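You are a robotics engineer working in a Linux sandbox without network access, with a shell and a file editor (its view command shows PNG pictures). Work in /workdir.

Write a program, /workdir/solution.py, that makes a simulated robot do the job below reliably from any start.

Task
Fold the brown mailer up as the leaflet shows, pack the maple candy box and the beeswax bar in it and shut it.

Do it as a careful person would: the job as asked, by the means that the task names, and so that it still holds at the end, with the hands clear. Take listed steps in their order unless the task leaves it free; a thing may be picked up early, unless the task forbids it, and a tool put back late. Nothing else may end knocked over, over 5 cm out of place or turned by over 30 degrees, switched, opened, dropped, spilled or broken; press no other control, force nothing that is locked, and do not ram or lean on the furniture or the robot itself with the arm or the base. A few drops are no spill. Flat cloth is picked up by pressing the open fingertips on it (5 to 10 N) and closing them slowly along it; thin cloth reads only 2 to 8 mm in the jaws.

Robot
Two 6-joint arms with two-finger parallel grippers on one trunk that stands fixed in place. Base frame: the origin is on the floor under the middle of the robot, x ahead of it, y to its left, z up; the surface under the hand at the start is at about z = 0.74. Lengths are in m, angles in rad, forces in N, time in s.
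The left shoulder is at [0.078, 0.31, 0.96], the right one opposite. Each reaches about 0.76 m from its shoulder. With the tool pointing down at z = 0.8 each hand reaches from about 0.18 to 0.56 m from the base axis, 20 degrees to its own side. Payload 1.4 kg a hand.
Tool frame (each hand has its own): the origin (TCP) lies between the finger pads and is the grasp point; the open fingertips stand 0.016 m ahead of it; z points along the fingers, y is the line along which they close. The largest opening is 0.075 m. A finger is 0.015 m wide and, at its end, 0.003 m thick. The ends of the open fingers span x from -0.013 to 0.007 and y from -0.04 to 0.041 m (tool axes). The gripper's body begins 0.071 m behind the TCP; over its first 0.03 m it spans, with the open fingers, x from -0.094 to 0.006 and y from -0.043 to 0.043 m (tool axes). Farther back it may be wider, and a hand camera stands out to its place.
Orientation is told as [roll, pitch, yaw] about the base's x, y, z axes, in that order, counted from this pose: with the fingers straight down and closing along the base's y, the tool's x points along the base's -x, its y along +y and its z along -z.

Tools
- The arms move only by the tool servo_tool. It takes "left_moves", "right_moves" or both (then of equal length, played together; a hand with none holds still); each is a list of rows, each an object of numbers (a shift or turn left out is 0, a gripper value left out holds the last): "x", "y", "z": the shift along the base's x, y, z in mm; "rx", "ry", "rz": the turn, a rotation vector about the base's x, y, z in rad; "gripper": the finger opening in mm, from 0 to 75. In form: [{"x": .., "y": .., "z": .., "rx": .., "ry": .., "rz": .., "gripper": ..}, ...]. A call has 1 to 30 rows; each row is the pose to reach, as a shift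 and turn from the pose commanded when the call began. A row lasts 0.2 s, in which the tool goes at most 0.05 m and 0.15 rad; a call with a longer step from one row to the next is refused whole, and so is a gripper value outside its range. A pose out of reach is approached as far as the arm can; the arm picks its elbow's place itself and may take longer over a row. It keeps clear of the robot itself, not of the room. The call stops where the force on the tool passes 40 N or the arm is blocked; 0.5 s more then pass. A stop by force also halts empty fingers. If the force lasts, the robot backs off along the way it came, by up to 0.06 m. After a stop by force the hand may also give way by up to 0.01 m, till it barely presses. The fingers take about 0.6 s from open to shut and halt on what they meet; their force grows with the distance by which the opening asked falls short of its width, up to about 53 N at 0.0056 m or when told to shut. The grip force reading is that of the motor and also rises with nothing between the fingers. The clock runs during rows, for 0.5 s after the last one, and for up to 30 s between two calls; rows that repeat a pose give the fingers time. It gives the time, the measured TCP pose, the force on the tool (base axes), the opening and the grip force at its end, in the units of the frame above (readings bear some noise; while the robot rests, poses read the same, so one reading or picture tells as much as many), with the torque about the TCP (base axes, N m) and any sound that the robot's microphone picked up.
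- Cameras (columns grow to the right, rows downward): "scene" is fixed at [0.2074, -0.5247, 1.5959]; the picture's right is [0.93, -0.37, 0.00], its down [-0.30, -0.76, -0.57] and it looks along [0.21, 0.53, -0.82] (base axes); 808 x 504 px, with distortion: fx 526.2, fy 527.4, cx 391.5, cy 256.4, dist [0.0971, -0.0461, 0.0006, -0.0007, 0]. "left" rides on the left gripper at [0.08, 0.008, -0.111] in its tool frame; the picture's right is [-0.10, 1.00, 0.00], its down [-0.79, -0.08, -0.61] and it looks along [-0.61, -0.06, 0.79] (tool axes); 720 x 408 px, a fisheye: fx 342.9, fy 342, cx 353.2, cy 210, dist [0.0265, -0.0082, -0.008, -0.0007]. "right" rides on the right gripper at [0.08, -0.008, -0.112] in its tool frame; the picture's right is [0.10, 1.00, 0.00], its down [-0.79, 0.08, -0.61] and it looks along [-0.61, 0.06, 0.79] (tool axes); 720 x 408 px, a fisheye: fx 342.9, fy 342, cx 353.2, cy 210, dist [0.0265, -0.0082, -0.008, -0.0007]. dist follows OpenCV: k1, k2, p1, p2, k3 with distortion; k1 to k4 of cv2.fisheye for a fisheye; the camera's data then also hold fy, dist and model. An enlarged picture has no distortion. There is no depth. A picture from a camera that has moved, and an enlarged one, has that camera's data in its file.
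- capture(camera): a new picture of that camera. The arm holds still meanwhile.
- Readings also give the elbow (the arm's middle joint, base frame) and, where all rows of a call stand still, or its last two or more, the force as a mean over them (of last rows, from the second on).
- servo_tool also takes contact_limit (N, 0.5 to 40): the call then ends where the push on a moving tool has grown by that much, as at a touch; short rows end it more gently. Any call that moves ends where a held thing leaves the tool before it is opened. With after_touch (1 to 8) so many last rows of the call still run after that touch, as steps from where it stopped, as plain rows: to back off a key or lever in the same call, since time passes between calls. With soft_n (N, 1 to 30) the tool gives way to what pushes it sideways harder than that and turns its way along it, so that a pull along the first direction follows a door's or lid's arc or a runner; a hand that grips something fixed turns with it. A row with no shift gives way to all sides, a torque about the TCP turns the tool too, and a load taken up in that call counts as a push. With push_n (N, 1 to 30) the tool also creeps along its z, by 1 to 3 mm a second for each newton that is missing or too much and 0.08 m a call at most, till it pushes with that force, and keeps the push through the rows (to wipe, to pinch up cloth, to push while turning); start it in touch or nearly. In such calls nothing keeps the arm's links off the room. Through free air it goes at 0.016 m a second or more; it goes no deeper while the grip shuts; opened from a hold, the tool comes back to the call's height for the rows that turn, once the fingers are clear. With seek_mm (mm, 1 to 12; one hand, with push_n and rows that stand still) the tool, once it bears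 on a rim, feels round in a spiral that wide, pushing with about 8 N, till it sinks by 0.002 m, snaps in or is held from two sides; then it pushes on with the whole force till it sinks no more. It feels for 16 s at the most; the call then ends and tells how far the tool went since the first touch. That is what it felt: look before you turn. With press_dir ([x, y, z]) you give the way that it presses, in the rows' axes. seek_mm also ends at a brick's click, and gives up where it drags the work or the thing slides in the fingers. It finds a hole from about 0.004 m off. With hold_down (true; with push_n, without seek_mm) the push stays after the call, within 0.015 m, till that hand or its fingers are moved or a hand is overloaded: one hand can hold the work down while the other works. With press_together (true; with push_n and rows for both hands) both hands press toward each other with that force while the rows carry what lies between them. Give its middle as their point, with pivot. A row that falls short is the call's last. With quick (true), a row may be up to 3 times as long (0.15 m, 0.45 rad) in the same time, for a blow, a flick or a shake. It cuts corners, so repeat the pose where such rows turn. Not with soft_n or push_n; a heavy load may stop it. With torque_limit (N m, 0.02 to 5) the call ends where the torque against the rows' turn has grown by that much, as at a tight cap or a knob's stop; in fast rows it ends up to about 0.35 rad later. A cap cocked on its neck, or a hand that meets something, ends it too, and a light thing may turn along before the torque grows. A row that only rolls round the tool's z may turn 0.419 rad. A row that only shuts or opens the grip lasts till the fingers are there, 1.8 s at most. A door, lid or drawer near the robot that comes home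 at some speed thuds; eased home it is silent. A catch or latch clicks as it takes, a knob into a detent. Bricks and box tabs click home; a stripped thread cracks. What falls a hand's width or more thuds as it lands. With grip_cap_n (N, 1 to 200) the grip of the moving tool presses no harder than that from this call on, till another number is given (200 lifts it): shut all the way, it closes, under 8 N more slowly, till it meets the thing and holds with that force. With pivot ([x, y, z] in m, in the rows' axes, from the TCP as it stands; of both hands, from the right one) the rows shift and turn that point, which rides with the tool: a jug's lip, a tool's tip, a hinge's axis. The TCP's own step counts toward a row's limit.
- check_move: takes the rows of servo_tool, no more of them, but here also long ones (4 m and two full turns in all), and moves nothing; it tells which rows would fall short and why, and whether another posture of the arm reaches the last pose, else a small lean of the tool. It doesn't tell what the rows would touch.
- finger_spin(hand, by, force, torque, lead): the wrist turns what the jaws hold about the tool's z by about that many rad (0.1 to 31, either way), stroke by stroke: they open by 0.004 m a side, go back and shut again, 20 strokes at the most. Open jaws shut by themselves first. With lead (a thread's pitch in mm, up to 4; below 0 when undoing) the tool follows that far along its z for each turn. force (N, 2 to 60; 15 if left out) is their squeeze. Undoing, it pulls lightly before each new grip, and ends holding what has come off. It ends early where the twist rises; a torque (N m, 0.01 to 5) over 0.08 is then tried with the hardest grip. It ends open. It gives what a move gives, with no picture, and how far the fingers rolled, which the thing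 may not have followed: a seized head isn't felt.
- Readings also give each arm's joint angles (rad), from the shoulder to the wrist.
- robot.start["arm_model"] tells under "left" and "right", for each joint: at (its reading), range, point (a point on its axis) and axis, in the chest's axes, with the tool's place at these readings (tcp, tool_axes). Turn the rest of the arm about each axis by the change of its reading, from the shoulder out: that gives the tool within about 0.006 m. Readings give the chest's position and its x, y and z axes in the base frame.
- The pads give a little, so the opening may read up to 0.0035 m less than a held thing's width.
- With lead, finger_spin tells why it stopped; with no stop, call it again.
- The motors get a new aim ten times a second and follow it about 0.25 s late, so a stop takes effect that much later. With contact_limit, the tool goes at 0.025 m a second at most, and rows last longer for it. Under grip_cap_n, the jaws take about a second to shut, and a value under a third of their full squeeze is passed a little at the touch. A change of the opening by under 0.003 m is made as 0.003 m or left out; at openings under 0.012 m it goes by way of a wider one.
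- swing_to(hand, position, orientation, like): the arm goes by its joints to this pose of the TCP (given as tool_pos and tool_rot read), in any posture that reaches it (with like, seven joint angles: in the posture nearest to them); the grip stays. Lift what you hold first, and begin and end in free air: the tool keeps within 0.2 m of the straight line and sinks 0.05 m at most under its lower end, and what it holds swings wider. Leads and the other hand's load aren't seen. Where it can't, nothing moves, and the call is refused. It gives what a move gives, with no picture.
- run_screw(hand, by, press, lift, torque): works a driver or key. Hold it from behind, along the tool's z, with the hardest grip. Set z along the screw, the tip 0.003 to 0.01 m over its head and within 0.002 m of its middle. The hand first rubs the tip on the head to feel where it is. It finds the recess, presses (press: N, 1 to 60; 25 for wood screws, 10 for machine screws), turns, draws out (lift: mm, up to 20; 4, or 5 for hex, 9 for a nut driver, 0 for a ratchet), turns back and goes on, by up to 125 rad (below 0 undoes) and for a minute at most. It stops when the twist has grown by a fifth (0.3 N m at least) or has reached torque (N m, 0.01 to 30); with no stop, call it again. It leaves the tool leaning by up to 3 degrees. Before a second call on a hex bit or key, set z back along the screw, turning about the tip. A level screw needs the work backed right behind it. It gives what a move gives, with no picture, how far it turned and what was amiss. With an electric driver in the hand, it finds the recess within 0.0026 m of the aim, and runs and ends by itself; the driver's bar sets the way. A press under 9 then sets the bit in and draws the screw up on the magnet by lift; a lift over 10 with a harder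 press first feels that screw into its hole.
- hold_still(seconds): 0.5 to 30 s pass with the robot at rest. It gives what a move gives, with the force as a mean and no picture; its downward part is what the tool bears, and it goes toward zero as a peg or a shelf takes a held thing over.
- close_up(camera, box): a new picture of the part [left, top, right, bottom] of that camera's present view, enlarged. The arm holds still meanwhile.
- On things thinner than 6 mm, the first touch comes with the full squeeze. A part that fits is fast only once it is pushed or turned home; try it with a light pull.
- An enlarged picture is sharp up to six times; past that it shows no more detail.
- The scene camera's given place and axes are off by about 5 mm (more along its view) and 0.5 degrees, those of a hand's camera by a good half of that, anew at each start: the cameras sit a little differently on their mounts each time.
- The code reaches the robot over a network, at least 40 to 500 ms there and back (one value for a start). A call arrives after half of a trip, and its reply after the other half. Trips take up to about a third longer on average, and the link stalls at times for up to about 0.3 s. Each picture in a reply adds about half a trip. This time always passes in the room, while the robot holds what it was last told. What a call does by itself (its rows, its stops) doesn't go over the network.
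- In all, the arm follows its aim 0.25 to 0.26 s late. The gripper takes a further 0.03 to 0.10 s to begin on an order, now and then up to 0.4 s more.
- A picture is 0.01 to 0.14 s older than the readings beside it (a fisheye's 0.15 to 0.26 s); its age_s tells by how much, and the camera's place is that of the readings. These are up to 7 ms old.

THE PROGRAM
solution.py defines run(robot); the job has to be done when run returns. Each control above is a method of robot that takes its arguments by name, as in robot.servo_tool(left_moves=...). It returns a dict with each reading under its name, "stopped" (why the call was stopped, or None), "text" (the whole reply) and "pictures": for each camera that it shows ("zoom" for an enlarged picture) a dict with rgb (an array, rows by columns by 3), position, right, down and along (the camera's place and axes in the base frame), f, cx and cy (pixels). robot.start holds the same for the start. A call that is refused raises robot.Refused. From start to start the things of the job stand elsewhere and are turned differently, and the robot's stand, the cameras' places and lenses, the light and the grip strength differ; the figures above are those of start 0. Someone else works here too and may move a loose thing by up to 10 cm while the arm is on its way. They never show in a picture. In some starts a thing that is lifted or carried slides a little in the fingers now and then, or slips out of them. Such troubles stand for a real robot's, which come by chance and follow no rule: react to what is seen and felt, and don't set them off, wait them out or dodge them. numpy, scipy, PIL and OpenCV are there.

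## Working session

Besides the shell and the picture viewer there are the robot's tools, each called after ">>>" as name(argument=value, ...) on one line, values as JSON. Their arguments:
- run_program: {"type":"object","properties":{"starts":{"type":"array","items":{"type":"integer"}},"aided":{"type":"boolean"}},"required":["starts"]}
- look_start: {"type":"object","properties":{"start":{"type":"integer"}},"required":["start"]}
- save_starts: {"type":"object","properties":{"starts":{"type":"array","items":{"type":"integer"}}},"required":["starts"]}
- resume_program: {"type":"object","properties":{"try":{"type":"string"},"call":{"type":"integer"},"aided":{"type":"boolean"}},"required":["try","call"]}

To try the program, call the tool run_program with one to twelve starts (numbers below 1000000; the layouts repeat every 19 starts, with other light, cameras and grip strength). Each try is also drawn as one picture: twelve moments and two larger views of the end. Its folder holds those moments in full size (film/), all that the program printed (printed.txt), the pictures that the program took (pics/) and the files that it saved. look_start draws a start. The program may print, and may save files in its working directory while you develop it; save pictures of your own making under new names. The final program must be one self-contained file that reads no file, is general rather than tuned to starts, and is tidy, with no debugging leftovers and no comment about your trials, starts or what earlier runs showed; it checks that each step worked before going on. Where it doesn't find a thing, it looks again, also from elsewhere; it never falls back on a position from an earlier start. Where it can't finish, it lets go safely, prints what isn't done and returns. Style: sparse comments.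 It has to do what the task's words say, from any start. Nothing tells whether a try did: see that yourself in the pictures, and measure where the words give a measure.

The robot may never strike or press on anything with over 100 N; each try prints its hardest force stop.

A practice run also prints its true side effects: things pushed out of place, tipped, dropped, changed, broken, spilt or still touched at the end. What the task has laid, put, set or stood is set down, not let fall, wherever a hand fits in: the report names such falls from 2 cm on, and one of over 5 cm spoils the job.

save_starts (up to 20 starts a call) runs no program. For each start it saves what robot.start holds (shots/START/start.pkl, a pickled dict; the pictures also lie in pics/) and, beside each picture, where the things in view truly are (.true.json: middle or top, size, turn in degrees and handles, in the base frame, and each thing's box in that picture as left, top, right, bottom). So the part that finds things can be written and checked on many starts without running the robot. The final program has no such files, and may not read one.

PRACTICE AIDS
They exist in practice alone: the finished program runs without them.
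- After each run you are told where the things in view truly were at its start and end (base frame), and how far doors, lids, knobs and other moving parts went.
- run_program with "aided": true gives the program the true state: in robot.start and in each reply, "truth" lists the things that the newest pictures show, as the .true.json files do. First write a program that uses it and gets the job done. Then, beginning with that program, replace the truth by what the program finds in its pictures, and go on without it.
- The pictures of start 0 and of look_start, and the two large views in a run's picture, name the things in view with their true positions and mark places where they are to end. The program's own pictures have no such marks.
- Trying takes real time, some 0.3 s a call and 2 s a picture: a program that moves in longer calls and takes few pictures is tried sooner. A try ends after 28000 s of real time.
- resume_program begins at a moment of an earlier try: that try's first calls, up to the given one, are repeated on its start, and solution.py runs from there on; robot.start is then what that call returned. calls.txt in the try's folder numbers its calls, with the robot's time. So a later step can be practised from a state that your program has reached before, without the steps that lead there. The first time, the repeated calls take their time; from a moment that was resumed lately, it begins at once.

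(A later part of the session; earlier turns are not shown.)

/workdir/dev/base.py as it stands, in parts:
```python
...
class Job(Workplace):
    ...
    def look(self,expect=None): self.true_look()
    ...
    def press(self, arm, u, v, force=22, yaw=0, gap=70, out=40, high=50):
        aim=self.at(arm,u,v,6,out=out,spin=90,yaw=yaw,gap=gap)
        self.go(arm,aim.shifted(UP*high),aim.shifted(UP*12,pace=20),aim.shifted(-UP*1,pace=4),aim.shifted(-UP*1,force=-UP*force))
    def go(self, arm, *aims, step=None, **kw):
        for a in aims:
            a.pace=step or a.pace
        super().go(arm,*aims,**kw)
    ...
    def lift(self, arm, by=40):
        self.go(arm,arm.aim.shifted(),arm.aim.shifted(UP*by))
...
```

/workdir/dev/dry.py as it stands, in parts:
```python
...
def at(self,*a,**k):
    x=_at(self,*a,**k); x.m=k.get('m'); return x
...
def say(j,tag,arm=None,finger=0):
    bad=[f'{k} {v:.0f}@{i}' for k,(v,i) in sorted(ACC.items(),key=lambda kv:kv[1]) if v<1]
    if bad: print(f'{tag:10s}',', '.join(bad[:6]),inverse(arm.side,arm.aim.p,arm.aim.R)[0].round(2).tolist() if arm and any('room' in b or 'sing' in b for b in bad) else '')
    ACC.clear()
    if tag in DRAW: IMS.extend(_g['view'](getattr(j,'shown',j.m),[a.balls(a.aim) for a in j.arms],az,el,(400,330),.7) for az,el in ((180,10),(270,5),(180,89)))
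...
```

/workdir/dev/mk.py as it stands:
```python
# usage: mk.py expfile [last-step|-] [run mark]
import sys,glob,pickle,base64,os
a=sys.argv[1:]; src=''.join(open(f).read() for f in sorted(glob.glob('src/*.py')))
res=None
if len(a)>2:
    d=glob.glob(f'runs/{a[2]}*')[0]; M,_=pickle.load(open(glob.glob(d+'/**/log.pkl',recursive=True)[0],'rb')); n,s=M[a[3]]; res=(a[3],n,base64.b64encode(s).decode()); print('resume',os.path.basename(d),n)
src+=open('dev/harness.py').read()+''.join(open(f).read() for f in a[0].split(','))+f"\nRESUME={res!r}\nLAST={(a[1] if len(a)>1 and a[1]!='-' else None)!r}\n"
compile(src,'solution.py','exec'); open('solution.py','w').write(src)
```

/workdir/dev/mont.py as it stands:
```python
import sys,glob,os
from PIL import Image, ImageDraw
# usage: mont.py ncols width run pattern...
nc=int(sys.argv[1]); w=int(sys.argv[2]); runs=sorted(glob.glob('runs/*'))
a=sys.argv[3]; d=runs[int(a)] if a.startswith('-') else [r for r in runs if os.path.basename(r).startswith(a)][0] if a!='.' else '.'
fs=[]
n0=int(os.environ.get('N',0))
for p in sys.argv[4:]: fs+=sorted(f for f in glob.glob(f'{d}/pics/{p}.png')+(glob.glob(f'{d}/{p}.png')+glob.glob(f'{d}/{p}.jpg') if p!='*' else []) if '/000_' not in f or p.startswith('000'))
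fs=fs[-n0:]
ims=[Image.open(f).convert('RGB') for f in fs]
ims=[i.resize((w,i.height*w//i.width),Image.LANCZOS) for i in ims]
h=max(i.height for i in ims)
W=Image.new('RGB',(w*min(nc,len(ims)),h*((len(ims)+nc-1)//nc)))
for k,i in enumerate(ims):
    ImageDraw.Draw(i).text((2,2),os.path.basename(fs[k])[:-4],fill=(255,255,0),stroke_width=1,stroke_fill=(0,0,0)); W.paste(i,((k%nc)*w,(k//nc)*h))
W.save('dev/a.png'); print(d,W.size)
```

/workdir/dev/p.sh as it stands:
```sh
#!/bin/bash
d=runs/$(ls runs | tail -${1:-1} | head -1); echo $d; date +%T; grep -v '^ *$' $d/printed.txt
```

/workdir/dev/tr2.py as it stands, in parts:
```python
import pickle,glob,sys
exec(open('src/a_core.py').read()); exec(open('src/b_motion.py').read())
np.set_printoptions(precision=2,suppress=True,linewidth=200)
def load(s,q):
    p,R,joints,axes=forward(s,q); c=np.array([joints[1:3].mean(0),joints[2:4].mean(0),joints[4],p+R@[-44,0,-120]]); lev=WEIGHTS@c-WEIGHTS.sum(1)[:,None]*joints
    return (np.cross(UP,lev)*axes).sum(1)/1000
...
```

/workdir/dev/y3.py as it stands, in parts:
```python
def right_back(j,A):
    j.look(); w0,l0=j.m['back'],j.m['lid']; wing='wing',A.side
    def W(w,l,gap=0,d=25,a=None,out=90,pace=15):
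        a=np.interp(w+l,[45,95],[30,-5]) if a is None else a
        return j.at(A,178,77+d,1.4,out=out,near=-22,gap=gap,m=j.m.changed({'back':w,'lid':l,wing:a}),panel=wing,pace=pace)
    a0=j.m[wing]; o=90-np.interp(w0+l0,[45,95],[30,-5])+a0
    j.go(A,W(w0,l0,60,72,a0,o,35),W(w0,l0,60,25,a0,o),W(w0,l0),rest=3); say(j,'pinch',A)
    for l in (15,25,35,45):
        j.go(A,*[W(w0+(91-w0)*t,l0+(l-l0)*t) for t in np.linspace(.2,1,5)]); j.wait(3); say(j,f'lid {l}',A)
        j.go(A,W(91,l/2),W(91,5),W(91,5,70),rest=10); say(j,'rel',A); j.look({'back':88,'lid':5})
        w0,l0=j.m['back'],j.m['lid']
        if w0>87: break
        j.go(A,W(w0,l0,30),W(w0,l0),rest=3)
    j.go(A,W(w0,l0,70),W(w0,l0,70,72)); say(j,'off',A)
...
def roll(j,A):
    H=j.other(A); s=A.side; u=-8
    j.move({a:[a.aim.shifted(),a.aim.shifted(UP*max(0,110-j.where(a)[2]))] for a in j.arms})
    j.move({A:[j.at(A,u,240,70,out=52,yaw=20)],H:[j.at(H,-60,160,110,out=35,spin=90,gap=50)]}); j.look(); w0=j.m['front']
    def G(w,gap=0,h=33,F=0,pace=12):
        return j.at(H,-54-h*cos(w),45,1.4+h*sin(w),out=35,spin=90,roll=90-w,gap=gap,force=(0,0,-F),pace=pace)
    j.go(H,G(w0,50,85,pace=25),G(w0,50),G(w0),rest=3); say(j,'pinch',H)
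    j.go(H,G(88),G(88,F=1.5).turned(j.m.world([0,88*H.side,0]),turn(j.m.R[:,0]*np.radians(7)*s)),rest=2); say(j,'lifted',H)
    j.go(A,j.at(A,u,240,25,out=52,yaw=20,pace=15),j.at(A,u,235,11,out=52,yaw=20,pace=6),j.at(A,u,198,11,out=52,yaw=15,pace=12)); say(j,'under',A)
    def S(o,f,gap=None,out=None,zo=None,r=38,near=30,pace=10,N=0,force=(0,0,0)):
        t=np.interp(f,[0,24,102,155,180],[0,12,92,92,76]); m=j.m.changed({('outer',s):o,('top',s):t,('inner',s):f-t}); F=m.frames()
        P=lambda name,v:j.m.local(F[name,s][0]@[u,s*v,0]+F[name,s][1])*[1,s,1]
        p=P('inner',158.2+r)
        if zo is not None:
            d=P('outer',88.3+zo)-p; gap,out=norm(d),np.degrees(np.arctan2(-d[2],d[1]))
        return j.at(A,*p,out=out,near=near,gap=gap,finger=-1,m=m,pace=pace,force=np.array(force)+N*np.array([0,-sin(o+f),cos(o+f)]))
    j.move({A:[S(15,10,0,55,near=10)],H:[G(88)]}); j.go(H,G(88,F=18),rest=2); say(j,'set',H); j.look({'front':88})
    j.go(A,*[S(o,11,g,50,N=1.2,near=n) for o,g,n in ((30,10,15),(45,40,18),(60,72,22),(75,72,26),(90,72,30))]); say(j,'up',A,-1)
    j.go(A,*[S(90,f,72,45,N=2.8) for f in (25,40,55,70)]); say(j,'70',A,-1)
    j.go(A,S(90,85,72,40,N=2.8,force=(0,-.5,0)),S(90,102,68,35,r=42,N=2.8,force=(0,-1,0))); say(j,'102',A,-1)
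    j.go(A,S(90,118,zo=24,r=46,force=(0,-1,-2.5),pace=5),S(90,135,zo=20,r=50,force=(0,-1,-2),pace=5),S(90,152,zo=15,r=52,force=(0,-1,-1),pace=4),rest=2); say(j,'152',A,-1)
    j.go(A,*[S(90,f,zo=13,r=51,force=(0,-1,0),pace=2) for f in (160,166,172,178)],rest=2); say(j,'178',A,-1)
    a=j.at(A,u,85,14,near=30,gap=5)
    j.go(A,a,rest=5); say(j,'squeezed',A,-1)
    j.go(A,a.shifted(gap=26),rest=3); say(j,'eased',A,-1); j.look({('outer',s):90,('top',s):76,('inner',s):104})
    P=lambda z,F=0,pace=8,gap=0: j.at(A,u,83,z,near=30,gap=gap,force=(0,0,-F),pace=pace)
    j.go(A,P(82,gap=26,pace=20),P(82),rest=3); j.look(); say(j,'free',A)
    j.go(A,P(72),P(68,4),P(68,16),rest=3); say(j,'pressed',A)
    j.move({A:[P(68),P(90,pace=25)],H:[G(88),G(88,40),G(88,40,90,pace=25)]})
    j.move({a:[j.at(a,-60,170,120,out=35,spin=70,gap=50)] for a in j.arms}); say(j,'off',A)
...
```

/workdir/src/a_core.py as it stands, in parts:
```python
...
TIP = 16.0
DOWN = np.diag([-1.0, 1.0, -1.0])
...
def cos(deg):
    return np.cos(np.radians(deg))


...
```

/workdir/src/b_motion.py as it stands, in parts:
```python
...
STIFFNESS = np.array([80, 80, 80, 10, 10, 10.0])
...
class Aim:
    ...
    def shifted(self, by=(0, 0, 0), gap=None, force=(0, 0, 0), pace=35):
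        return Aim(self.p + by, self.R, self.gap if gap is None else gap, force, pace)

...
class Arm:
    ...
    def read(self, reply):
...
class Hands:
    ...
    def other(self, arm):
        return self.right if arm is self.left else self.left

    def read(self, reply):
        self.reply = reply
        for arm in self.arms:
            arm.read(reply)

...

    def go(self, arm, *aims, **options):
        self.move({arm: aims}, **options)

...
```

```bash
cd /workdir && dev/p.sh
```

```text
runs/065_start4
12:20:56
   tight left room 15@0 arms 220@1 [-0.06, 1.24, 0.63, 1.32, 2.5, 0.55]
130   314s pinch      l [129.2  97.9 102.9] e[ 0.6 -0.8  2. ] F[ 3.8  0.5 -1.5] g2 | 383,1,1,-2d,t1 front=75? back=61 lid=-25 Lfe=86? Lbe=81 Lw=28 Rfe=85 Rbe=79 Rw=9
132   322s lid 15     l [ 37.4 101.5 124.3] e[-0.9 -0.4  0.6] F[ 2.3 -0.8 -1.4] g2 | 383,1,1,-2d,t0 back=92? lid=13 Lw=-5 Rw=-27
133   326s rel        l [ 47.5 102.6 125.3] e[-1.2  0.6  0. ] F[-2.  -1.2  0.7] g70 | 383,1,1,-2d,t0 back=85? lid=2 Lw=2 Rw=-3
136   334s lid 25     l [ 27.6 101.4 120.9] e[-0.5 -0.5  0.7] F[1.4 1.2 0.2] g2 | 383,1,1,-2d,t1 back=92? lid=22 Lw=-5 Ro=-2 Rw=-34
137   339s rel        l [ 48.1 101.5 125.9] e[-0.6 -0.4  0.6] F[-1.3 -1.2  1. ] g70 | 383,1,1,-2d,t0 back=85? lid=3 Lw=2 Ro=-1 Rw=-9
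140   348s lid 35     l [ 16.9 101.6 116.4] e[-2.  -0.3  1.4] F[ 2.2 -0.4 -0.2] g2 | 383,1,2,-2d,t1 back=92? lid=32 Lw=-6 Ro=-4 Rt=2 Rw=-36
141   354s rel        l [ 48.  102.  125.5] e[-0.7  0.1  0.2] F[-2.8 -0.3  0. ] g70 | 384,1,1,-2d,t0 back=84? lid=6 Lw=1 Ro=-1 Rt=0 Ri=2 Rw=-11
144   362s lid 45     l [  8.  102.5 109.6] e[-2.6  0.6  1.2] F[-1.6  2.3  4.3] g2 | 384,1,2,-2d,t1 back=92? lid=43 Lw=-6 Ro=-4 Rt=2 Rw=-36
145   367s rel        l [ 48.5 101.9 126. ] e[-0.2  0.   0.7] F[-2.9 -1.6  0.2] g70 | 385,1,1,-3d,t0 back=82? lid=17 Lw=0 Ro=-1 Rt=0 Rw=-12
   tight left room 27@1 arms 221@0 [-0.02, 0.68, 1.61, 1.01, 2.74, 1.91]
147   373s off        l [ 57.7 148.  124.2] e[-1.3 -0.7 -0.9] F[-2.6 -1.7  1. ] g70 | 385,1,1,-3d,t0 back=80?
147   373s MARK backL | 385,1,1,-3d,t0 front=74? back=80? lid=17? Lfe=86 Lbe=80 Rfe=85 Rbe=79 Rw=-12
   tight left room 27@0 arms 267@0 [-0.02, 0.68, 1.61, 1.01, 2.74, 1.91]
150   384s pinch      r [-62.7  45.9  33.4] e[0.1 0.9 0.2] F[-0.7 -0.4  0.8] g2 | 385,1,1,-3d,t0 
151   386s lifted     r [-53.4  55.   38.3] e[ 1.8  5.4 -1.1] F[ 1.4 -0.7 -0.2] g2 | 387,-7,8,-3d,t5 front=87 Lo=18? Ro=5
152   389s under      l [ -7.9 199.1  10.3] e[ 0.1  1.1 -0.7] F[-1.2 -0.3  0.5] g0 | 386,-6,9,-3d,t5 Lo=0
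154   392s set        r [-54.8  45.6  34.3] e[ 0.3  0.6 -0.1] F[ 0.3  0.7 17.1] g2 | 386,-1,1,-4d,t0 Lo=14 Lt=8 Li=7 Ro=1
155   395s up         l [-13.3  80.  108.1] e[-5.2 -1.9 -1.1] F[ 2.3  1.6 -0.9] g72 | 386,-1,1,-4d,t0 Lfe=90 Lbe=90 Lo=90
156   397s 70         l [-11.2  45.   81. ] e[-3.3 -2.1 -1.6] F[-1.7  2.5  2.9] g72 | 386,-1,0,-4d,t0 Lt=53 Li=23
157   399s 102        l [-10.2  39.6  52.5] e[-2.5 -0.1 -4.3] F[-1.   0.   2.2] g69 | 386,-1,0,-4d,t0 Lbe=92 Lt=63 Li=50
158   402s 152        l [-9.3 56.7 18.2] e[-1.2  0.2 -0.6] F[-1.2  2.4  2.2] g33 | 386,-1,0,-4d,t0 Lbe=89 Lo=89 Lt=69 Li=86
160   407s 178        l [-8.1 80.3 15. ] e[-0.   0.9  0.1] F[ 1.5 -3.9 -5.2] g9 | 386,-1,1,-4d,t0 front=88 Lo=90 Lt=66 Li=114
161   408s squeezed   l [-8.5 80.  14.6] e[-0.4 -0.6  0.5] F[-1.2  0.7  0.6] g9 | 386,-1,1,-4d,t0 back=81
162   410s eased      l [-8.  68.8 15.7] e[ 0.2 -3.3  1.6] F[-1.2  0.4  1.4] g26 | 386,-1,0,-4d,t0 lid=15? Lt=62 Li=106
163   413s free       l [-5.9 81.8 87.6] e[ 2.1 -1.2  5.6] F[-0.   0.5 -0.2] g0 | 386,-1,1,-4d,t0 Lfe=86 Lbe=81 Lo=44 Lt=38 Li=66
164   416s pressed    l [-7.9 76.  70.7] e[ 0.1 -7.   2.7] F[-1.3 -0.2 20.4] g0 | 386,-1,0,-4d,t0 Lbe=95 Lt=42 Li=79
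166   421s off        l [-55.6 170.8 121.6] e[4.4 0.8 1.6] F[-2.  -0.2  0.6] g50 | 386,-1,0,-4d,t0 front=85? Lbe=81 Lo=49 Lt=37 Li=64
166   421s MARK rollL | 386,-1,0,-4d,t0 front=85? back=82? lid=15? Lfe=86 Lbe=81 Lo=49 Lt=37 Li=64 Rfe=85 Rbe=79 Rw=-12
169   430s pinch      l [-54.6  43.3  36.7] e[ 2.1 -1.7  2.4] F[-0.4 -0.6  1.4] g2 | 387,-1,1,-5d,t0 Lo=41
170   432s lifted     l [-49.9  50.6  41.8] e[5.3 1.1 2.5] F[ 1.  -0.6  1.2] g2 | 391,2,11,-4d,t7 front=87 Ro=23?
171   434s under      r [-12.1 201.3   7.7] e[-4.1  3.3 -3.3] F[-0.7 -0.4  1.3] g0 | 391,2,11,-4d,t7 Ro=0
173   438s set        l [-51.9  41.8  36.8] e[ 3.3 -3.2  2.5] F[ 0.   2.  19.5] g2 | 390,-1,1,-4d,t0 Ro=14 Rt=8 Ri=7
   tight right room 26@4 arms 97@4 [0.22, 0.29, 2.67, -0.69, 1.06, 0.79]
174   441s up         r [-15.3  84.4 105. ] e[-7.3  2.  -4.4] F[0.3 1.  1.7] g72 | 390,-1,1,-4d,t0 back=79? Rfe=90 Rbe=90 Ro=90
   tight right room 27@0 arms 76@3 [0.29, 0.24, 2.62, -0.57, 1.17, 0.77]
175   443s 70         r [-16.2  51.4  75.5] e[-8.8  4.  -7.1] F[-2.6  2.4  3.3] g72 | 390,-1,1,-4d,t0 Rt=53 Ri=27
   tight right room 30@0 arms 71@1 [0.42, 0.38, 2.57, -0.62, 1.31, 0.8]
176   444s 102        r [-12.4  42.2  53.2] e[-4.4  1.9 -4.2] F[-0.7  0.9  3.7] g68 | 390,-1,1,-4d,t0 Rbe=92 Rt=64 Ri=49
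177   447s 152        r [-11.5  56.4  16.2] e[-3.5  0.  -2.9] F[-1.1  2.3  1.7] g33 | 390,-1,0,-4d,t0 Rbe=89 Rt=73 Ri=83
179   451s 178        r [-11.   80.3  13.5] e[-2.9  0.8 -1.4] F[ 1.9 -3.5 -6.6] g9 | 390,-1,1,-4d,t0 back=81 Rt=70 Ri=110
180   453s squeezed   r [-11.2  80.3  12.8] e[-3.2 -0.4 -1.2] F[-1.   1.3  1. ] g9 | 390,-1,1,-4d,t0 
181   455s eased      r [-10.6  69.8  14. ] e[-2.5 -2.4 -0.1] F[-0.1  1.   0. ] g26 | 390,-1,1,-4d,t0 Rt=65 Ri=104
182   458s free       r [-7.5 81.6 86. ] e[ 0.5 -1.4  4. ] F[ 0.1  0.9 -0.7] g0 | 390,-1,1,-4d,t0 Rfe=85 Rbe=79 Ro=44 Rt=41 Ri=65
183   460s pressed    r [-7.8 67.5 69.4] e[  0.2 -15.5   1.4] F[-0.7 -1.6 17.7] g0 | 391,-1,0,-4d,t0 Rfe=88 Rbe=108 Ro=51 Ri=78
185   466s off        r [-55.6 168.8 119.1] e[ 4.4 -1.2 -0.9] F[-1.3  0.   0. ] g50 | 390,-1,0,-4d,t0 front=86? Rfe=85 Rbe=79 Ro=49 Ri=63
185   466s MARK rollR | 390,-1,0,-4d,t0 front=86? back=81? lid=15? Lfe=85 Lbe=81 Lo=40 Lt=37 Li=64 Rfe=85 Rbe=79 Ro=49 Rt=39 Ri=63 Rw=-12
real 245
```

```bash
cd /workdir && python3 - <<'E'
y=open('dev/y3.py').read()
y=y.replace("""    j.go(H,G(88),G(88,F=1.5)""","""    if j.m['back']<86:
        j.go(H,G(88,F=8))
        def B(w,v=70,pace=6): return j.at(A,54+45*cos(w)+8,v,46,out=62,yaw=-10,pace=pace)
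        j.go(A,B(60,190,35),B(60,70,25),B(90),rest=10); say(j,'back',A)
        j.go(A,B(70),B(70,190,35),j.at(A,u,240,70,out=52,yaw=20)); say(j,'rel',A); j.look({'back':88})
    j.go(H,G(88),G(88,F=1.5)""")
open('dev/y3.py','w').write(y)
E
python3 dev/mk.py dev/base.py,dev/x1.py,dev/y2.py,dev/y3.py - 065 backL && python3 dev/dry.py | head -5
```

```text
resume 065_start4 147
-- rollL
pinch      l:room -3@0, r:front -1@2 [0.74, 0.31, 2.49, -0.28, 1.33, -0.78]
back       l:room -78@0, r:front -6@0, l:Lw -3@2, l:Lbe -2@2, l:back -2@2, l:body/Lw -1@2 [-0.19, 1.17, 1.12, 0.93, 2.65, 0.09]
rel        l:room -49@1 [0.25, 0.59, 2.03, 0.48, 2.48, -0.06]
lifted     r:front 0@0 
```

```bash
cd /workdir && sed -i 's/v,46,out=62,yaw=-10,pace=pace)/v,42,out=60,yaw=-5 if v<100 else 3,pace=pace)/; s/B(60,190,35)/B(60,150,35)/; s/B(70,190,35)/B(60,150,35)/' dev/y3.py && python3 dev/mk.py dev/base.py,dev/x1.py,dev/y2.py,dev/y3.py - 065 backL && python3 dev/dry.py | head -5
```

```text
resume 065_start4 147
-- rollL
pinch      l:room -3@0, r:front -1@2 [0.74, 0.31, 2.49, -0.28, 1.33, -0.78]
back       r:front -6@0, l:body/Lw -6@2, l:Lw -4@2, l:Lbe -3@2, l:back -2@2 
lifted     r:front 0@0 
set        l:Li -4@0, r:front 0@0 
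```

>>> resume_program(try="065_start4", call=147, aided=true)

```text
start 4: the program ran to its end; ended at 473 s after 40 calls; force stops 0; side effects: none; picture: runs/066_start4/film.png
truly, at the start (base frame, m): brown mailer middle [0.419, 0.02, 0.741], turned -72.0 degrees; maple candy box middle [0.542, 0.26, 0.749], turned -105.0 degrees; brown mailer inside top [0.423, 0.021, 0.743], turned -72.0 degrees; beeswax bar middle [0.485, -0.336, 0.748], turned 107.0 degrees; brown mailer right front ear middle [0.372, -0.109, 0.741], turned to -0.0 degrees (shut 90.0, open 0.0); brown mailer front wall middle [0.338, -0.006, 0.741], turned to 0.0 degrees (shut 90.0, open 0.0); brown mailer right outer wall middle [0.455, -0.094, 0.741], turned to -0.0 degrees (shut 90.0, open 0.0); brown mailer right wall top middle [0.466, -0.128, 0.741], turned to 0.0 degrees (shut 90.0, open 0.0); brown mailer right inner wall middle [0.476, -0.16, 0.741], turned to 0.0 degrees (shut 90.0, open 0.0); brown mailer left front ear middle [0.306, 0.098, 0.741], turned to -0.0 degrees (shut 90.0, open 0.0); brown mailer right back ear middle [0.532, -0.058, 0.741], turned to 0.0 degrees (shut 90.0, open 0.0); brown mailer back wall middle [0.5, 0.046, 0.741], turned to -0.0 degrees (shut 90.0, open 0.0); brown mailer left outer wall middle [0.382, 0.134, 0.741], turned to -0.0 degrees (shut 90.0, open 0.0); brown mailer left inner wall middle [0.361, 0.2, 0.741], turned to 0.0 degrees (shut 90.0, open 0.0); brown mailer left wall top middle [0.372, 0.167, 0.741], turned to 0.0 degrees (shut 90.0, open 0.0); brown mailer right lid wing middle [0.611, -0.024, 0.741], turned to 0.0 degrees (shut 90.0, open 0.0)
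truly, at the end (base frame, m): brown mailer middle [0.426, 0.12, 0.741], turned -102.0 degrees; maple candy box middle [0.542, 0.26, 0.749], turned -105.0 degrees; brown mailer inside top [0.43, 0.119, 0.743], turned -102.0 degrees; beeswax bar middle [0.485, -0.336, 0.748], turned 107.0 degrees; brown mailer left wall top middle [0.443, 0.204, 0.804], turned to 92.9 degrees (shut 90.0, open 0.0); brown mailer left front ear middle [0.412, 0.21, 0.773], turned to 89.5 degrees (shut 90.0, open 0.0); brown mailer front wall middle [0.372, 0.131, 0.773], turned to 87.7 degrees (shut 90.0, open 0.0); brown mailer right inner wall middle [0.395, -0.029, 0.82], turned to 1.4 degrees (shut 90.0, open 0.0); brown mailer left inner wall middle [0.442, 0.2, 0.773], turned to 86.5 degrees (shut 90.0, open 0.0); brown mailer left outer wall middle [0.444, 0.207, 0.773], turned to 89.5 degrees (shut 90.0, open 0.0); brown mailer left lid wing middle [0.493, 0.208, 0.857], turned to 0.4 degrees (shut 90.0, open 0.0); brown mailer left back ear middle [0.474, 0.197, 0.772], turned to 89.5 degrees (shut 90.0, open 0.0); brown mailer right wall top middle [0.4, -0.008, 0.792], turned to 1.4 degrees (shut 90.0, open 0.0); brown mailer lid middle [0.474, 0.11, 0.856], turned to 10.6 degrees (shut 90.0, open 0.0); brown mailer tuck flap middle [0.462, 0.113, 0.936], turned to 0.0 degrees (shut 90.0, open 0.0); brown mailer right lid wing middle [0.458, 0.012, 0.857], turned to -12.0 degrees (shut 90.0, open 0.0)
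truly, parts that move: brown mailer right front ear turns from 90 (shut) to 0 (open) degrees: -0 at the start, -0 to 101.8 on the way, 85.1 at the end; brown mailer front wall turns from 90 (shut) to 0 (open) degrees: 0 at the start, 0 to 89.2 on the way, 87.7 at the end; brown mailer right outer wall turns from 90 (shut) to 0 (open) degrees: -0 at the start, -4.1 to 90.8 on the way, 53.3 at the end; brown mailer right wall top turns from 90 (shut) to 0 (open) degrees: 0 at the start, -0.3 to 11.3 on the way, 1.4 at the end; brown mailer right inner wall turns from 90 (shut) to 0 (open) degrees: 0 at the start, -5 to 6.7 on the way, 1.4 at the end; brown mailer left front ear turns from 90 (shut) to 0 (open) degrees: -0 at the start, -0 to 90 on the way, 89.5 at the end; brown mailer right back ear turns from 90 (shut) to 0 (open) degrees: 0 at the start, 0 to 101.7 on the way, 85 at the end; brown mailer back wall turns from 90 (shut) to 0 (open) degrees: -0 at the start, -0 to 87.9 on the way, 87.7 at the end
```

```bash
cd /workdir && dev/p.sh | grep -v tight
```

```text
runs/066_start4
12:26:43
150   384s pinch      r [-63.9  46.3  32.9] e[-1.   1.3 -0.3] F[ 0.1 -0.5  0.7] g2 | 383,1,1,-3d,t0 front=74 back=80 lid=16 Lfe=86 Lbe=80? Rfe=85 Rbe=79 Rw=-12
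152   391s back       l [63.  69.6 42. ] e[ 1.  -0.4  0. ] F[ 1.7  0.1 -0.9] g0 | 384,1,0,-3d,t0 front=88 back=88
153   394s rel        l [ -9.  239.5  73.1] e[-1.  -0.5  3.1] F[1.7 0.5 0.1] g0 | 384,1,1,-3d,t0 
154   395s lifted     r [-56.4  56.6  38.4] e[-1.2  7.1 -1. ] F[ 0.2 -0.9 -1.2] g2 | 382,-7,9,-4d,t6 Lo=20? Ro=6
155   398s under      l [ -8.3 196.8   9.6] e[-0.3 -1.2 -1.4] F[-2.1  0.4  0.7] g0 | 382,-6,9,-3d,t6 Lo=0
157   401s set        r [-56.1  45.6  33.9] e[-0.9  0.6 -0.5] F[-0.8  1.7 19.1] g2 | 382,0,1,-3d,t0 back=86 Lo=15 Lt=8 Li=7 Ro=1
158   405s up         l [-10.9  80.  108.7] e[-2.6 -1.8 -0.5] F[ 1.2  1.7 -0.6] g72 | 382,0,1,-3d,t0 back=83 Lfe=90 Lbe=90 Lo=90
159   407s 70         l [-10.6  44.   81.4] e[-2.5 -3.2 -1.3] F[-0.2  1.1  2.6] g72 | 382,0,0,-3d,t0 Lt=61 Li=13
160   408s 102        l [-10.9  38.1  56.1] e[-3.1 -1.8 -1. ] F[-2.   0.8  2.5] g69 | 382,0,0,-3d,t0 Lt=87 Li=18
161   411s 152        l [-9.  55.6 19.2] e[-0.9 -0.3  0.2] F[-1.5  2.3  2.4] g34 | 383,0,0,-3d,t0 Lt=90 Li=63
163   415s 178        l [-8.1 78.3 15.9] e[-0.1 -0.1  0.9] F[-0.4 -0.  -0.6] g11 | 383,0,1,-4d,t0 Lt=70 Li=108
164   417s squeezed   l [-8.2 80.6 15.1] e[-0.1 -0.   1.1] F[-1.   1.8  1.5] g9 | 383,0,1,-4d,t0 Lt=73
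165   419s eased      l [-9.  73.1 14.4] e[-0.8  0.9  0.4] F[-1.3  2.2  0.7] g26 | 383,0,0,-4d,t0 Li=106
166   422s free       l [-8.  80.3 84. ] e[-0.  -2.7  2. ] F[ 0.7 -0.  -1.7] g0 | 383,0,1,-4d,t0 
   !! 167 ['heard: click, click']
167   424s pressed    l [-10.4  78.7  67.1] e[-2.4 -4.3 -0.9] F[-2.6  0.6 22.2] g0 | 383,0,0,-4d,t0 back=87 lid=13 Lt=94 Li=86
169   430s off        l [-54.8 170.6 120.4] e[5.2 0.6 0.4] F[-1.  -0.6 -0.3] g50 | 386,2,0,-6d,t0 
169   430s MARK rollL | 386,2,0,-6d,t0 front=88? back=87? lid=12? Lfe=90 Lbe=90 Lo=90 Lt=93 Li=86 Rfe=85 Rbe=79 Rw=-12
172   439s pinch      l [-56.4  43.   34.9] e[-1.2 -2.   0.5] F[0.1 1.1 1. ] g2 | 386,2,1,-6d,t0 
173   440s lifted     l [-57.   51.5  39. ] e[-1.9  2.  -0.4] F[ 1.6 -0.   0.8] g2 | 384,6,9,-6d,t6 Ro=20?
174   443s under      r [-11.3 199.7   6.7] e[-3.3  1.7 -4.3] F[-1.  -0.3  1.2] g0 | 384,6,10,-6d,t6 Ro=0
176   446s set        l [-57.2  42.4  34.6] e[-2.  -2.6  0.2] F[-0.8  0.7 18. ] g2 | 384,1,1,-6d,t0 Ro=14 Rt=7 Ri=7
177   450s up         r [-12.7  86.8 101.7] e[-5.1  4.9 -7.2] F[0.4 3.4 1.7] g72 | 383,1,1,-6d,t0 lid=9? Rfe=90 Rbe=90 Ro=90 Rt=5 Ri=3
178   452s 70         r [ 7.4 77.3 70.5] e[ 12.6  31.2 -10.4] F[-3.  15.7 10.5] g72 | 391,13,0,-2d,t0 Rfe=93 Rbe=92 Rt=10 Ri=-3
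179   453s 102        r [22.9 59.1 71.1] e[29.6 18.2 13.7] F[-5.2 18.4 16.9] g67 | 401,29,0,2d,t0 Rfe=102 Rbe=102 Ri=-5
180   456s 152        r [-3.5 71.1 16.4] e[ 4.  15.3 -2.2] F[0.1 6.6 3.6] g34 | 406,40,1,3d,t0 Rfe=90 Rbe=90 Rt=6 Ri=2
181   459s 178        r [-9.  74.6 14.1] e[-1.  -3.8 -1.1] F[-0.1 -0.1 -1.1] g11 | 406,39,1,2d,t0 Ro=89 Rt=4
182   460s squeezed   r [-8.9 87.  11.9] e[-0.9  4.5 -2.1] F[-0.8  2.   0.6] g5 | 406,39,1,2d,t0 
183   462s eased      r [-9.4 77.7 11.8] e[-1.6  5.7 -2.2] F[-1.2  1.8  1.6] g26 | 406,39,1,2d,t0 Ro=90
184   465s free       r [-19.4 108.8  65.6] e[-17.3  27.6 -16.4] F[-1.   3.4 -1.5] g0 | 403,37,1,0d,t0 Ri=4
185   467s pressed    r [-16.9 109.4  58.2] e[-8.9 26.4 -9.8] F[ 1.4  5.5 22.3] g0 | 403,37,1,0d,t0 Rt=6
187   473s off        r [-58.  172.4 115.7] e[ 2.   2.4 -4.3] F[-2.8 -1.   0.1] g50 | 426,120,0,-12d,t0 lid=11 Rfe=85? Rbe=85? Ro=50? Rt=1 Ri=1
187   473s MARK rollR | 426,120,0,-12d,t0 front=88 back=88? lid=11 Lfe=90 Lbe=90 Lo=90 Lt=93 Li=86 Rfe=85? Rbe=85? Ro=50? Rw=-12
real 200
```

```bash
cd /workdir && grep tight runs/066_start4/printed.txt; python3 - <<'E'
import pickle,numpy as np
np.set_printoptions(precision=1,suppress=True)
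M,L=pickle.load(open('runs/066_start4/log.pkl','rb'))
for n,k,d in L:
    if k=='track' and n in (155,158,159,174,177,178): print(n,d['side'],'err',np.degrees(d['err']),'lag',np.degrees(d['lag']),d['heading'],d['motors'].round(2).tolist())
    if k=='servo_tool' and n in (177,178): print([l for l in d['text'].split('\n') if not l.startswith(('left_','right_','chest'))])
E
python3 dev/mont.py 2 640 -1 'film/08*' 'film/09*'; ls runs/066_start4/film
```

```text
   tight left room 27@0 arms 267@0 [-0.02, 0.68, 1.61, 1.01, 2.74, 1.91]
   tight right room 26@0 arms 248@2 [-0.32, 0.58, 2.38, -0.0, 0.68, 0.23]
   tight right room 15@4 arms 97@4 [0.26, 0.26, 2.72, -0.74, 1.12, 0.84]
   tight right room 17@0 arms 77@3 [0.32, 0.21, 2.68, -0.61, 1.22, 0.82]
   tight right room 20@0 arms 72@1 [0.45, 0.36, 2.61, -0.65, 1.37, 0.85]
   tight right room 24@0 arms 56@2 [0.62, 0.36, 2.39, -0.22, 1.68, 0.79]
   tight right room 25@3 arms 58@2 [0.69, 0.46, 2.22, 0.04, 1.91, 0.75]
   tight right room 26@0 arms 53@0 [0.71, 0.49, 2.18, 0.1, 1.95, 0.75]
   tight right room 26@0 arms 53@0 [0.71, 0.49, 2.18, 0.1, 1.95, 0.75]
   tight right room 59@0 arms 17@0 [0.71, 0.45, 1.9, 0.38, 1.89, 0.62]
   tight right room 52@1 arms 16@0 [0.72, 0.46, 1.94, 0.34, 1.91, 0.66]
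155 1 err [-0.3  0.1  0.2 -0.5 -0.2 -0.2] lag [-0.1  1.  -0.8 -0.2 -0.6 -0.4] [-1.  1. -1. -1. -1. -1.] [0.13, 0.75, 2.1, 0.18, 2.45, -0.11]
158 1 err [-0.   0.3 -0.2  0.4  1.   0.6] lag [-0.6 -1.4  0.7 -1.3 -0.8 -1.3] [-1. -1.  1. -1. -1. -1.] [-0.21, 0.3, 2.59, -0.61, 2.19, -0.68]
159 1 err [-0.2  0.6 -0.2 -0.2  0.9 -0.2] lag [-0.3  1.  -0.1  1.1 -1.9 -0.2] [-1.  1. -1. -1. -1. -1.] [-0.37, 0.4, 2.56, -0.68, 2.02, -0.74]
174 -1 err [-0.6  1.7 -1.2  2.  -1.  -1.9] lag [ 0.9 -0.6  0.7 -2.8  1.6  2.5] [ 1.  1. -1. -1.  1.  1.] [-0.19, 0.67, 2.36, -0.11, 0.64, 0.35]
['time: 449.6', "right joints allow a turn about the tool's z of: [1.047, -3.142]"]
177 -1 err [-1.4  1.5  0.2  0.3 -2.4 -0.9] lag [ 1.9 -0.6  0.2 -1.5  2.   1.7] [ 1.  1.  1. -1.  1.  1.] [0.23, 0.27, 2.74, -0.76, 1.04, 0.9]
['time: 451.7', "right joints allow a turn about the tool's z of: [1.047, -3.142]"]
178 -1 err [-3.7 -0.1  1.5  0.3  3.2 -0.4] lag [ 4.1  1.6 -1.8  0.6 -2.   0.8] [ 1.  1. -1. -1.  1.  1.] [0.34, 0.35, 2.69, -0.77, 1.3, 0.95]
runs/066_start4 (1280, 400)
00_307s.png
01_326s.png
02_326s.png
03_345s.png
04_367s.png
05_391s.png
06_391s.png
07_414s.png
08_439s.png
09_462s.png
10_462s.png
11_473s.png
```

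View /workdir/dev/a.png

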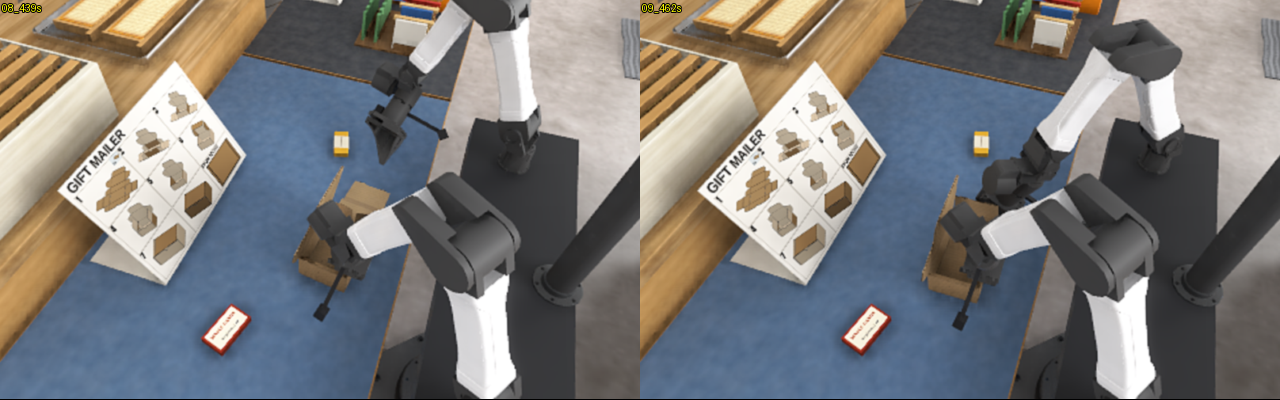

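```bash
cd /workdir && python3 - <<'E'
s=open('src/b_motion.py').read()
s=s.replace('''    def go(self, arm, *aims, **options):''','''    def settle(self, arm):
        """A stop leaves the commanded pose unknown by a little; this sets it anew, in free air."""
        self.read(self.robot.swing_to(
            hand=arm.name, position=((arm.sent.p - arm.sent.R[:, 2] * TIP) / 1000).tolist(),
            orientation=Rotation.from_matrix(arm.sent.R @ DOWN).as_euler('xyz').tolist()))

    def go(self, arm, *aims, **options):''')
open('src/b_motion.py','w').write(s)
y=open('dev/y3.py').read()
a=y.index("    j.go(A,S(90,118"); b=y.index("    j.go(A,a.shifted(gap=26)")
y=y[:a]+'''    a=j.at(A,u,85,14,near=30,gap=5)
    j.go(A,S(90,118,zo=24,r=46,force=(0,-1,-2.5),pace=6),S(90,135,zo=20,r=50,force=(0,-1,-2),pace=6),S(90,152,zo=15,r=52,force=(0,-1,-1),pace=5),
         *[S(90,f,zo=13,r=51,force=(0,-1,0)) for f in range(156,179,3)],a,rest=4); say(j,'squeezed',A,-1)
'''+y[b:]
y=y.replace("    def G(w,gap=0,h=33","""    for a in j.arms*2:
        p=a.p; say(j,f'pre {np.degrees(a.torque/STIFFNESS)}',a); j.settle(a); say(j,f'set {np.degrees(a.torque/STIFFNESS)}',a)
    def G(w,gap=0,h=33""")
open('dev/y3.py','w').write(y)
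E
python3 dev/mk.py dev/base.py,dev/x1.py,dev/y2.py,dev/y3.py - 066 rollL
```

```text
resume 066_start4 169
```

>>> resume_program(try="066_start4", call=169, aided=true)

```text
start 4: the program ran to its end; ended at 474 s after 20 calls; force stops 0; side effects: none; picture: runs/067_start4/film.png
truly, at the start (base frame, m): brown mailer middle [0.419, 0.02, 0.741], turned -72.0 degrees; maple candy box middle [0.542, 0.26, 0.749], turned -105.0 degrees; brown mailer inside top [0.423, 0.021, 0.743], turned -72.0 degrees; beeswax bar middle [0.485, -0.336, 0.748], turned 107.0 degrees; brown mailer right front ear middle [0.372, -0.109, 0.741], turned to -0.0 degrees (shut 90.0, open 0.0); brown mailer front wall middle [0.338, -0.006, 0.741], turned to 0.0 degrees (shut 90.0, open 0.0); brown mailer right outer wall middle [0.455, -0.094, 0.741], turned to -0.0 degrees (shut 90.0, open 0.0); brown mailer right wall top middle [0.466, -0.128, 0.741], turned to 0.0 degrees (shut 90.0, open 0.0); brown mailer right inner wall middle [0.476, -0.16, 0.741], turned to 0.0 degrees (shut 90.0, open 0.0); brown mailer left front ear middle [0.306, 0.098, 0.741], turned to -0.0 degrees (shut 90.0, open 0.0); brown mailer right back ear middle [0.532, -0.058, 0.741], turned to 0.0 degrees (shut 90.0, open 0.0); brown mailer back wall middle [0.5, 0.046, 0.741], turned to -0.0 degrees (shut 90.0, open 0.0); brown mailer left outer wall middle [0.382, 0.134, 0.741], turned to -0.0 degrees (shut 90.0, open 0.0); brown mailer left inner wall middle [0.361, 0.2, 0.741], turned to 0.0 degrees (shut 90.0, open 0.0); brown mailer left wall top middle [0.372, 0.167, 0.741], turned to 0.0 degrees (shut 90.0, open 0.0); brown mailer right lid wing middle [0.611,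 -0.024, 0.741], turned to 0.0 degrees (shut 90.0, open 0.0)
truly, at the end (base frame, m): brown mailer middle [0.423, 0.096, 0.741], turned -99.0 degrees; maple candy box middle [0.542, 0.26, 0.749], turned -105.0 degrees; brown mailer inside top [0.427, 0.096, 0.743], turned -99.0 degrees; beeswax bar middle [0.485, -0.336, 0.748], turned 107.0 degrees; brown mailer right inner wall middle [0.4, -0.045, 0.825], turned to 4.1 degrees (shut 90.0, open 0.0); brown mailer left wall top middle [0.436, 0.18, 0.804], turned to 92.9 degrees (shut 90.0, open 0.0); brown mailer left front ear middle [0.405, 0.185, 0.773], turned to 89.5 degrees (shut 90.0, open 0.0); brown mailer left outer wall middle [0.436, 0.184, 0.773], turned to 89.5 degrees (shut 90.0, open 0.0); brown mailer left inner wall middle [0.435, 0.177, 0.773], turned to 86.5 degrees (shut 90.0, open 0.0); brown mailer right wall top middle [0.402, -0.032, 0.793], turned to 14.3 degrees (shut 90.0, open 0.0); brown mailer left lid wing middle [0.486, 0.188, 0.857], turned to 0.4 degrees (shut 90.0, open 0.0); brown mailer front wall middle [0.368, 0.105, 0.773], turned to 87.6 degrees (shut 90.0, open 0.0); brown mailer left back ear middle [0.467, 0.176, 0.773], turned to 89.5 degrees (shut 90.0, open 0.0); brown mailer right lid wing middle [0.46, -0.011, 0.857], turned to -12.1 degrees (shut 90.0, open 0.0); brown mailer right outer wall middle [0.406, -0.011, 0.766], turned to 50.0 degrees (shut 90.0, open 0.0); brown mailer lid middle [0.471, 0.089, 0.856], turned to 10.5 degrees (shut 90.0, open 0.0)
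truly, parts that move: brown mailer right front ear turns from 90 (shut) to 0 (open) degrees: -0 at the start, -0 to 100.7 on the way, 85.6 at the end; brown mailer front wall turns from 90 (shut) to 0 (open) degrees: 0 at the start, 0 to 89.2 on the way, 87.6 at the end; brown mailer right outer wall turns from 90 (shut) to 0 (open) degrees: -0 at the start, -0.5 to 90.8 on the way, 50 at the end; brown mailer right wall top turns from 90 (shut) to 0 (open) degrees: 0 at the start, -0.1 to 32.7 on the way, 14.3 at the end; brown mailer right inner wall turns from 90 (shut) to 0 (open) degrees: 0 at the start, -4.6 to 12.2 on the way, 4.1 at the end; brown mailer left front ear turns from 90 (shut) to 0 (open) degrees: -0 at the start, -0 to 90 on the way, 89.5 at the end; brown mailer right back ear turns from 90 (shut) to 0 (open) degrees: 0 at the start, 0 to 100.6 on the way, 85.7 at the end; brown mailer back wall turns from 90 (shut) to 0 (open) degrees: -0 at the start, -0 to 87.9 on the way, 87.7 at the end
```

```bash
cd /workdir && dev/p.sh | grep -v tight
```

```text
runs/067_start4
12:30:59
171   434s pre [-0.2 -1.4  1.1 -1.  -0.5  0.9] l [-67.8 155.3 110. ] e[ 0.5 -0.2  0. ] F[ 1.5  0.8 -0.2] g50 | 386,2,0,-6d,t0 front=88? back=87? lid=12? Lfe=90 Lbe=90 Lo=90 Lt=93 Li=86 Rfe=85 Rbe=79 Rw=-12
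172   435s set [-0.2 -1.3  0.9 -0.7 -0.5  0.7] l [-67.3 155.4 110.1] e[ 1.  -0.1  0.1] F[ 2.1 -0.1 -0.3] g50 | 386,2,0,-6d,t0 
172   435s pre [ 0.4 -0.5  1.2 -2.4 -0.5  2.5] r [ -5.6 246.   66.2] e[-3.2  3.6 -3.8] F[ 0.4 -0.8  1.4] g0 | 386,2,0,-6d,t0 
173   436s set [ 0.1 -0.3  0.6 -1.  -0.5  0.8] r [ -5. 244.  66.] e[-2.6  1.6 -4. ] F[-0.3  1.  -0.3] g0 | 386,2,0,-6d,t0 
173   436s pre [-0.2 -1.3  0.9 -0.7 -0.5  0.7] l [-67.3 155.4 110.1] e[ 1.  -0.1  0.1] F[ 1.4 -0.1 -0.4] g50 | 386,2,0,-6d,t0 
174   437s set [-0.2 -1.3  0.9 -0.7 -0.5  0.7] l [-67.3 155.4 110.1] e[ 1.  -0.1  0.1] F[1.8 0.4 0.2] g50 | 386,2,0,-6d,t0 
174   437s pre [ 0.1 -0.4  0.7 -0.9 -0.5  0.7] r [ -4.3 244.   66. ] e[-1.9  1.6 -4. ] F[ 0.3  0.4 -0.4] g0 | 386,2,0,-6d,t0 
175   437s set [ 0.1 -0.4  0.7 -0.9 -0.5  0.7] r [ -4.3 244.   66. ] e[-1.9  1.6 -4. ] F[1.5 1.5 0.3] g0 | 386,2,0,-6d,t0 
176   442s pinch      l [-57.4  45.1  33.2] e[-2.2  0.1 -1.2] F[-0.4  0.7  1.8] g2 | 384,1,1,-6d,t0 
177   443s lifted     l [-57.5  52.8  37.6] e[-2.3  3.3 -1.8] F[1.3 0.3 1.5] g2 | 384,6,10,-6d,t6 Ro=21?
178   446s under      r [ -8.7 197.2   9.9] e[-0.7 -0.8 -1.1] F[-1.1  0.   1. ] g0 | 384,6,10,-6d,t6 Ro=0
180   449s set        l [-56.9  43.7  33.3] e[-1.8 -1.3 -1.1] F[-0.1  0.4 18.9] g2 | 383,0,1,-6d,t0 Ro=16 Rt=8 Ri=7
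181   453s up         r [-10.3  86.1 103.5] e[-3.   4.5 -5.1] F[-1.2  5.5  2.5] g72 | 383,0,1,-6d,t0 lid=9? Rfe=90 Rbe=90 Ro=90 Rt=5 Ri=3
182   455s 70         r [ 9.6 76.1 70.7] e[14.5 30.4 -9.6] F[-2.1 16.5 10.4] g72 | 391,13,0,-2d,t0 Rfe=93 Rbe=92 Rt=10 Ri=-3
183   456s 102        r [23.7 59.6 71.5] e[30.3 19.1 14.7] F[-6.7 20.  19.7] g67 | 400,28,0,2d,t0 Rfe=101 Rbe=101 Ri=-5
184   461s squeezed   r [-6.9 84.2 15.5] e[1.1 1.5 1.5] F[0.2 1.4 0.5] g5 | 405,38,1,2d,t0 Rfe=90 Rbe=90 Rt=5 Ri=4
185   463s eased      r [-7.9 78.1 14.5] e[-0.1  5.8  0.8] F[-1.5  3.7  0.4] g26 | 405,38,1,2d,t0 Ri=2
186   466s free       r [-19.8 104.1  76.9] e[-14.3  22.   -5.1] F[-0.2  2.8 -0.3] g0 | 404,37,1,1d,t0 Ri=4
187   468s pressed    r [-31.2 116.5  46.3] e[-23.2  33.5 -21.7] F[ 1.4  3.2 14.4] g0 | 403,36,1,1d,t0 Rfe=88 Rbe=87 Ro=72 Rt=33 Ri=12
189   474s off        r [-54.7 170.6 119.2] e[ 5.3  0.6 -0.8] F[-1.6 -0.  -0.5] g50 | 423,96,0,-9d,t0 lid=10 Rfe=86? Rbe=86? Ro=50 Rt=14 Ri=4
189   474s MARK rollR | 423,96,0,-9d,t0 front=88 back=88? lid=10 Lfe=90 Lbe=90 Lo=90 Lt=93 Li=86 Rfe=86? Rbe=86? Ro=50 Rt=14 Ri=4 Rw=-12
real 87
```

```bash
cd /workdir && python3 - <<'E'
y=open('dev/y3.py').read()
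y=y.replace("""    for a in j.arms*2:
        p=a.p; say(j,f'pre {np.degrees(a.torque/STIFFNESS)}',a); j.settle(a); say(j,f'set {np.degrees(a.torque/STIFFNESS)}',a)
""","    for a in j.arms: j.settle(a)\n")
y=y.replace("""def right_back(j,A):
""","""def right_back(j,A):
    H=j.other(A); j.lift(H,20); j.look(); j.press(H,-8,147,24,out=45,gap=60,high=20)
""").replace("if w0>87: break","if w0>84.5 or l0>3: break").replace("j.m['back']<86","j.m['back']<84.5").replace("W(91,l/2),W(91,5),W(91,5,70)","W(91,l/2),W(90,2),W(90,2,70)")
open('dev/y3.py','w').write(y)
E
python3 dev/mk.py dev/base.py,dev/x1.py,dev/y2.py,dev/y3.py - 053 earsL
```

```text
resume 053_start4 129
```

>>> resume_program(try="053_start4", call=129, aided=true)

```text
start 4: the program ran to its end; ended at 430 s after 46 calls; force stops 0; side effects: none; picture: runs/068_start4/film.png
truly, at the start (base frame, m): brown mailer middle [0.419, 0.02, 0.741], turned -72.0 degrees; maple candy box middle [0.542, 0.26, 0.749], turned -105.0 degrees; brown mailer inside top [0.423, 0.021, 0.743], turned -72.0 degrees; beeswax bar middle [0.485, -0.336, 0.748], turned 107.0 degrees; brown mailer right front ear middle [0.372, -0.109, 0.741], turned to -0.0 degrees (shut 90.0, open 0.0); brown mailer front wall middle [0.338, -0.006, 0.741], turned to 0.0 degrees (shut 90.0, open 0.0); brown mailer right outer wall middle [0.455, -0.094, 0.741], turned to -0.0 degrees (shut 90.0, open 0.0); brown mailer right wall top middle [0.466, -0.128, 0.741], turned to 0.0 degrees (shut 90.0, open 0.0); brown mailer right inner wall middle [0.476, -0.16, 0.741], turned to 0.0 degrees (shut 90.0, open 0.0); brown mailer left front ear middle [0.306, 0.098, 0.741], turned to -0.0 degrees (shut 90.0, open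 0.0); brown mailer right back ear middle [0.532, -0.058, 0.741], turned to 0.0 degrees (shut 90.0, open 0.0); brown mailer back wall middle [0.5, 0.046, 0.741], turned to -0.0 degrees (shut 90.0, open 0.0); brown mailer left outer wall middle [0.382, 0.134, 0.741], turned to -0.0 degrees (shut 90.0, open 0.0); brown mailer left inner wall middle [0.361, 0.2, 0.741], turned to 0.0 degrees (shut 90.0, open 0.0); brown mailer left wall top middle [0.372, 0.167, 0.741], turned to 0.0 degrees (shut 90.0, open 0.0); brown mailer right lid wing middle [0.611, -0.024, 0.741], turned to 0.0 degrees (shut 90.0, open 0.0)
truly, at the end (base frame, m): brown mailer middle [0.382, 0.001, 0.741], turned -94.0 degrees; maple candy box middle [0.542, 0.26, 0.749], turned -105.0 degrees; brown mailer inside top [0.386, 0.001, 0.743], turned -94.0 degrees; beeswax bar middle [0.485, -0.336, 0.748], turned 107.0 degrees; brown mailer left inner wall middle [0.391, 0.118, 0.811], turned to 58.7 degrees (shut 90.0, open 0.0); brown mailer right wall top middle [0.373, -0.126, 0.794], turned to 37.0 degrees (shut 90.0, open 0.0); brown mailer right inner wall middle [0.375, -0.1, 0.813], turned to 60.6 degrees (shut 90.0, open 0.0); brown mailer left wall top middle [0.392, 0.139, 0.785], turned to 35.8 degrees (shut 90.0, open 0.0); brown mailer right front ear middle [0.343, -0.083, 0.773], turned to 85.1 degrees (shut 90.0, open 0.0); brown mailer left front ear middle [0.356, 0.09, 0.773], turned to 85.4 degrees (shut 90.0, open 0.0); brown mailer right outer wall middle [0.374, -0.107, 0.766], turned to 50.9 degrees (shut 90.0, open 0.0); brown mailer left outer wall middle [0.39, 0.114, 0.762], turned to 39.7 degrees (shut 90.0, open 0.0); brown mailer right lid wing middle [0.443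, -0.103, 0.856], turned to 9.3 degrees (shut 90.0, open 0.0); brown mailer left lid wing middle [0.46, 0.096, 0.856], turned to 1.1 degrees (shut 90.0, open 0.0); brown mailer right back ear middle [0.411, -0.09, 0.775], turned to 79.2 degrees (shut 90.0, open 0.0); brown mailer left back ear middle [0.424, 0.087, 0.775], turned to 80.6 degrees (shut 90.0, open 0.0)
truly, parts that move: brown mailer right front ear turns from 90 (shut) to 0 (open) degrees: -0 at the start, -0 to 90 on the way, 85.1 at the end; brown mailer front wall turns from 90 (shut) to 0 (open) degrees: 0 at the start, 0 to 88.5 on the way, 85.3 at the end; brown mailer right outer wall turns from 90 (shut) to 0 (open) degrees: -0 at the start, -0.9 to 90.4 on the way, 50.9 at the end; brown mailer right wall top turns from 90 (shut) to 0 (open) degrees: 0 at the start, -0.3 to 68.1 on the way, 37 at the end; brown mailer right inner wall turns from 90 (shut) to 0 (open) degrees: 0 at the start, 0 to 111.9 on the way, 60.6 at the end; brown mailer left front ear turns from 90 (shut) to 0 (open) degrees: -0 at the start, -0 to 90 on the way, 85.4 at the end; brown mailer right back ear turns from 90 (shut) to 0 (open) degrees: 0 at the start, 0 to 90 on the way, 79.2 at the end; brown mailer back wall turns from 90 (shut) to 0 (open) degrees: -0 at the start, -0 to 84.6 on the way, 81.5 at the end
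```

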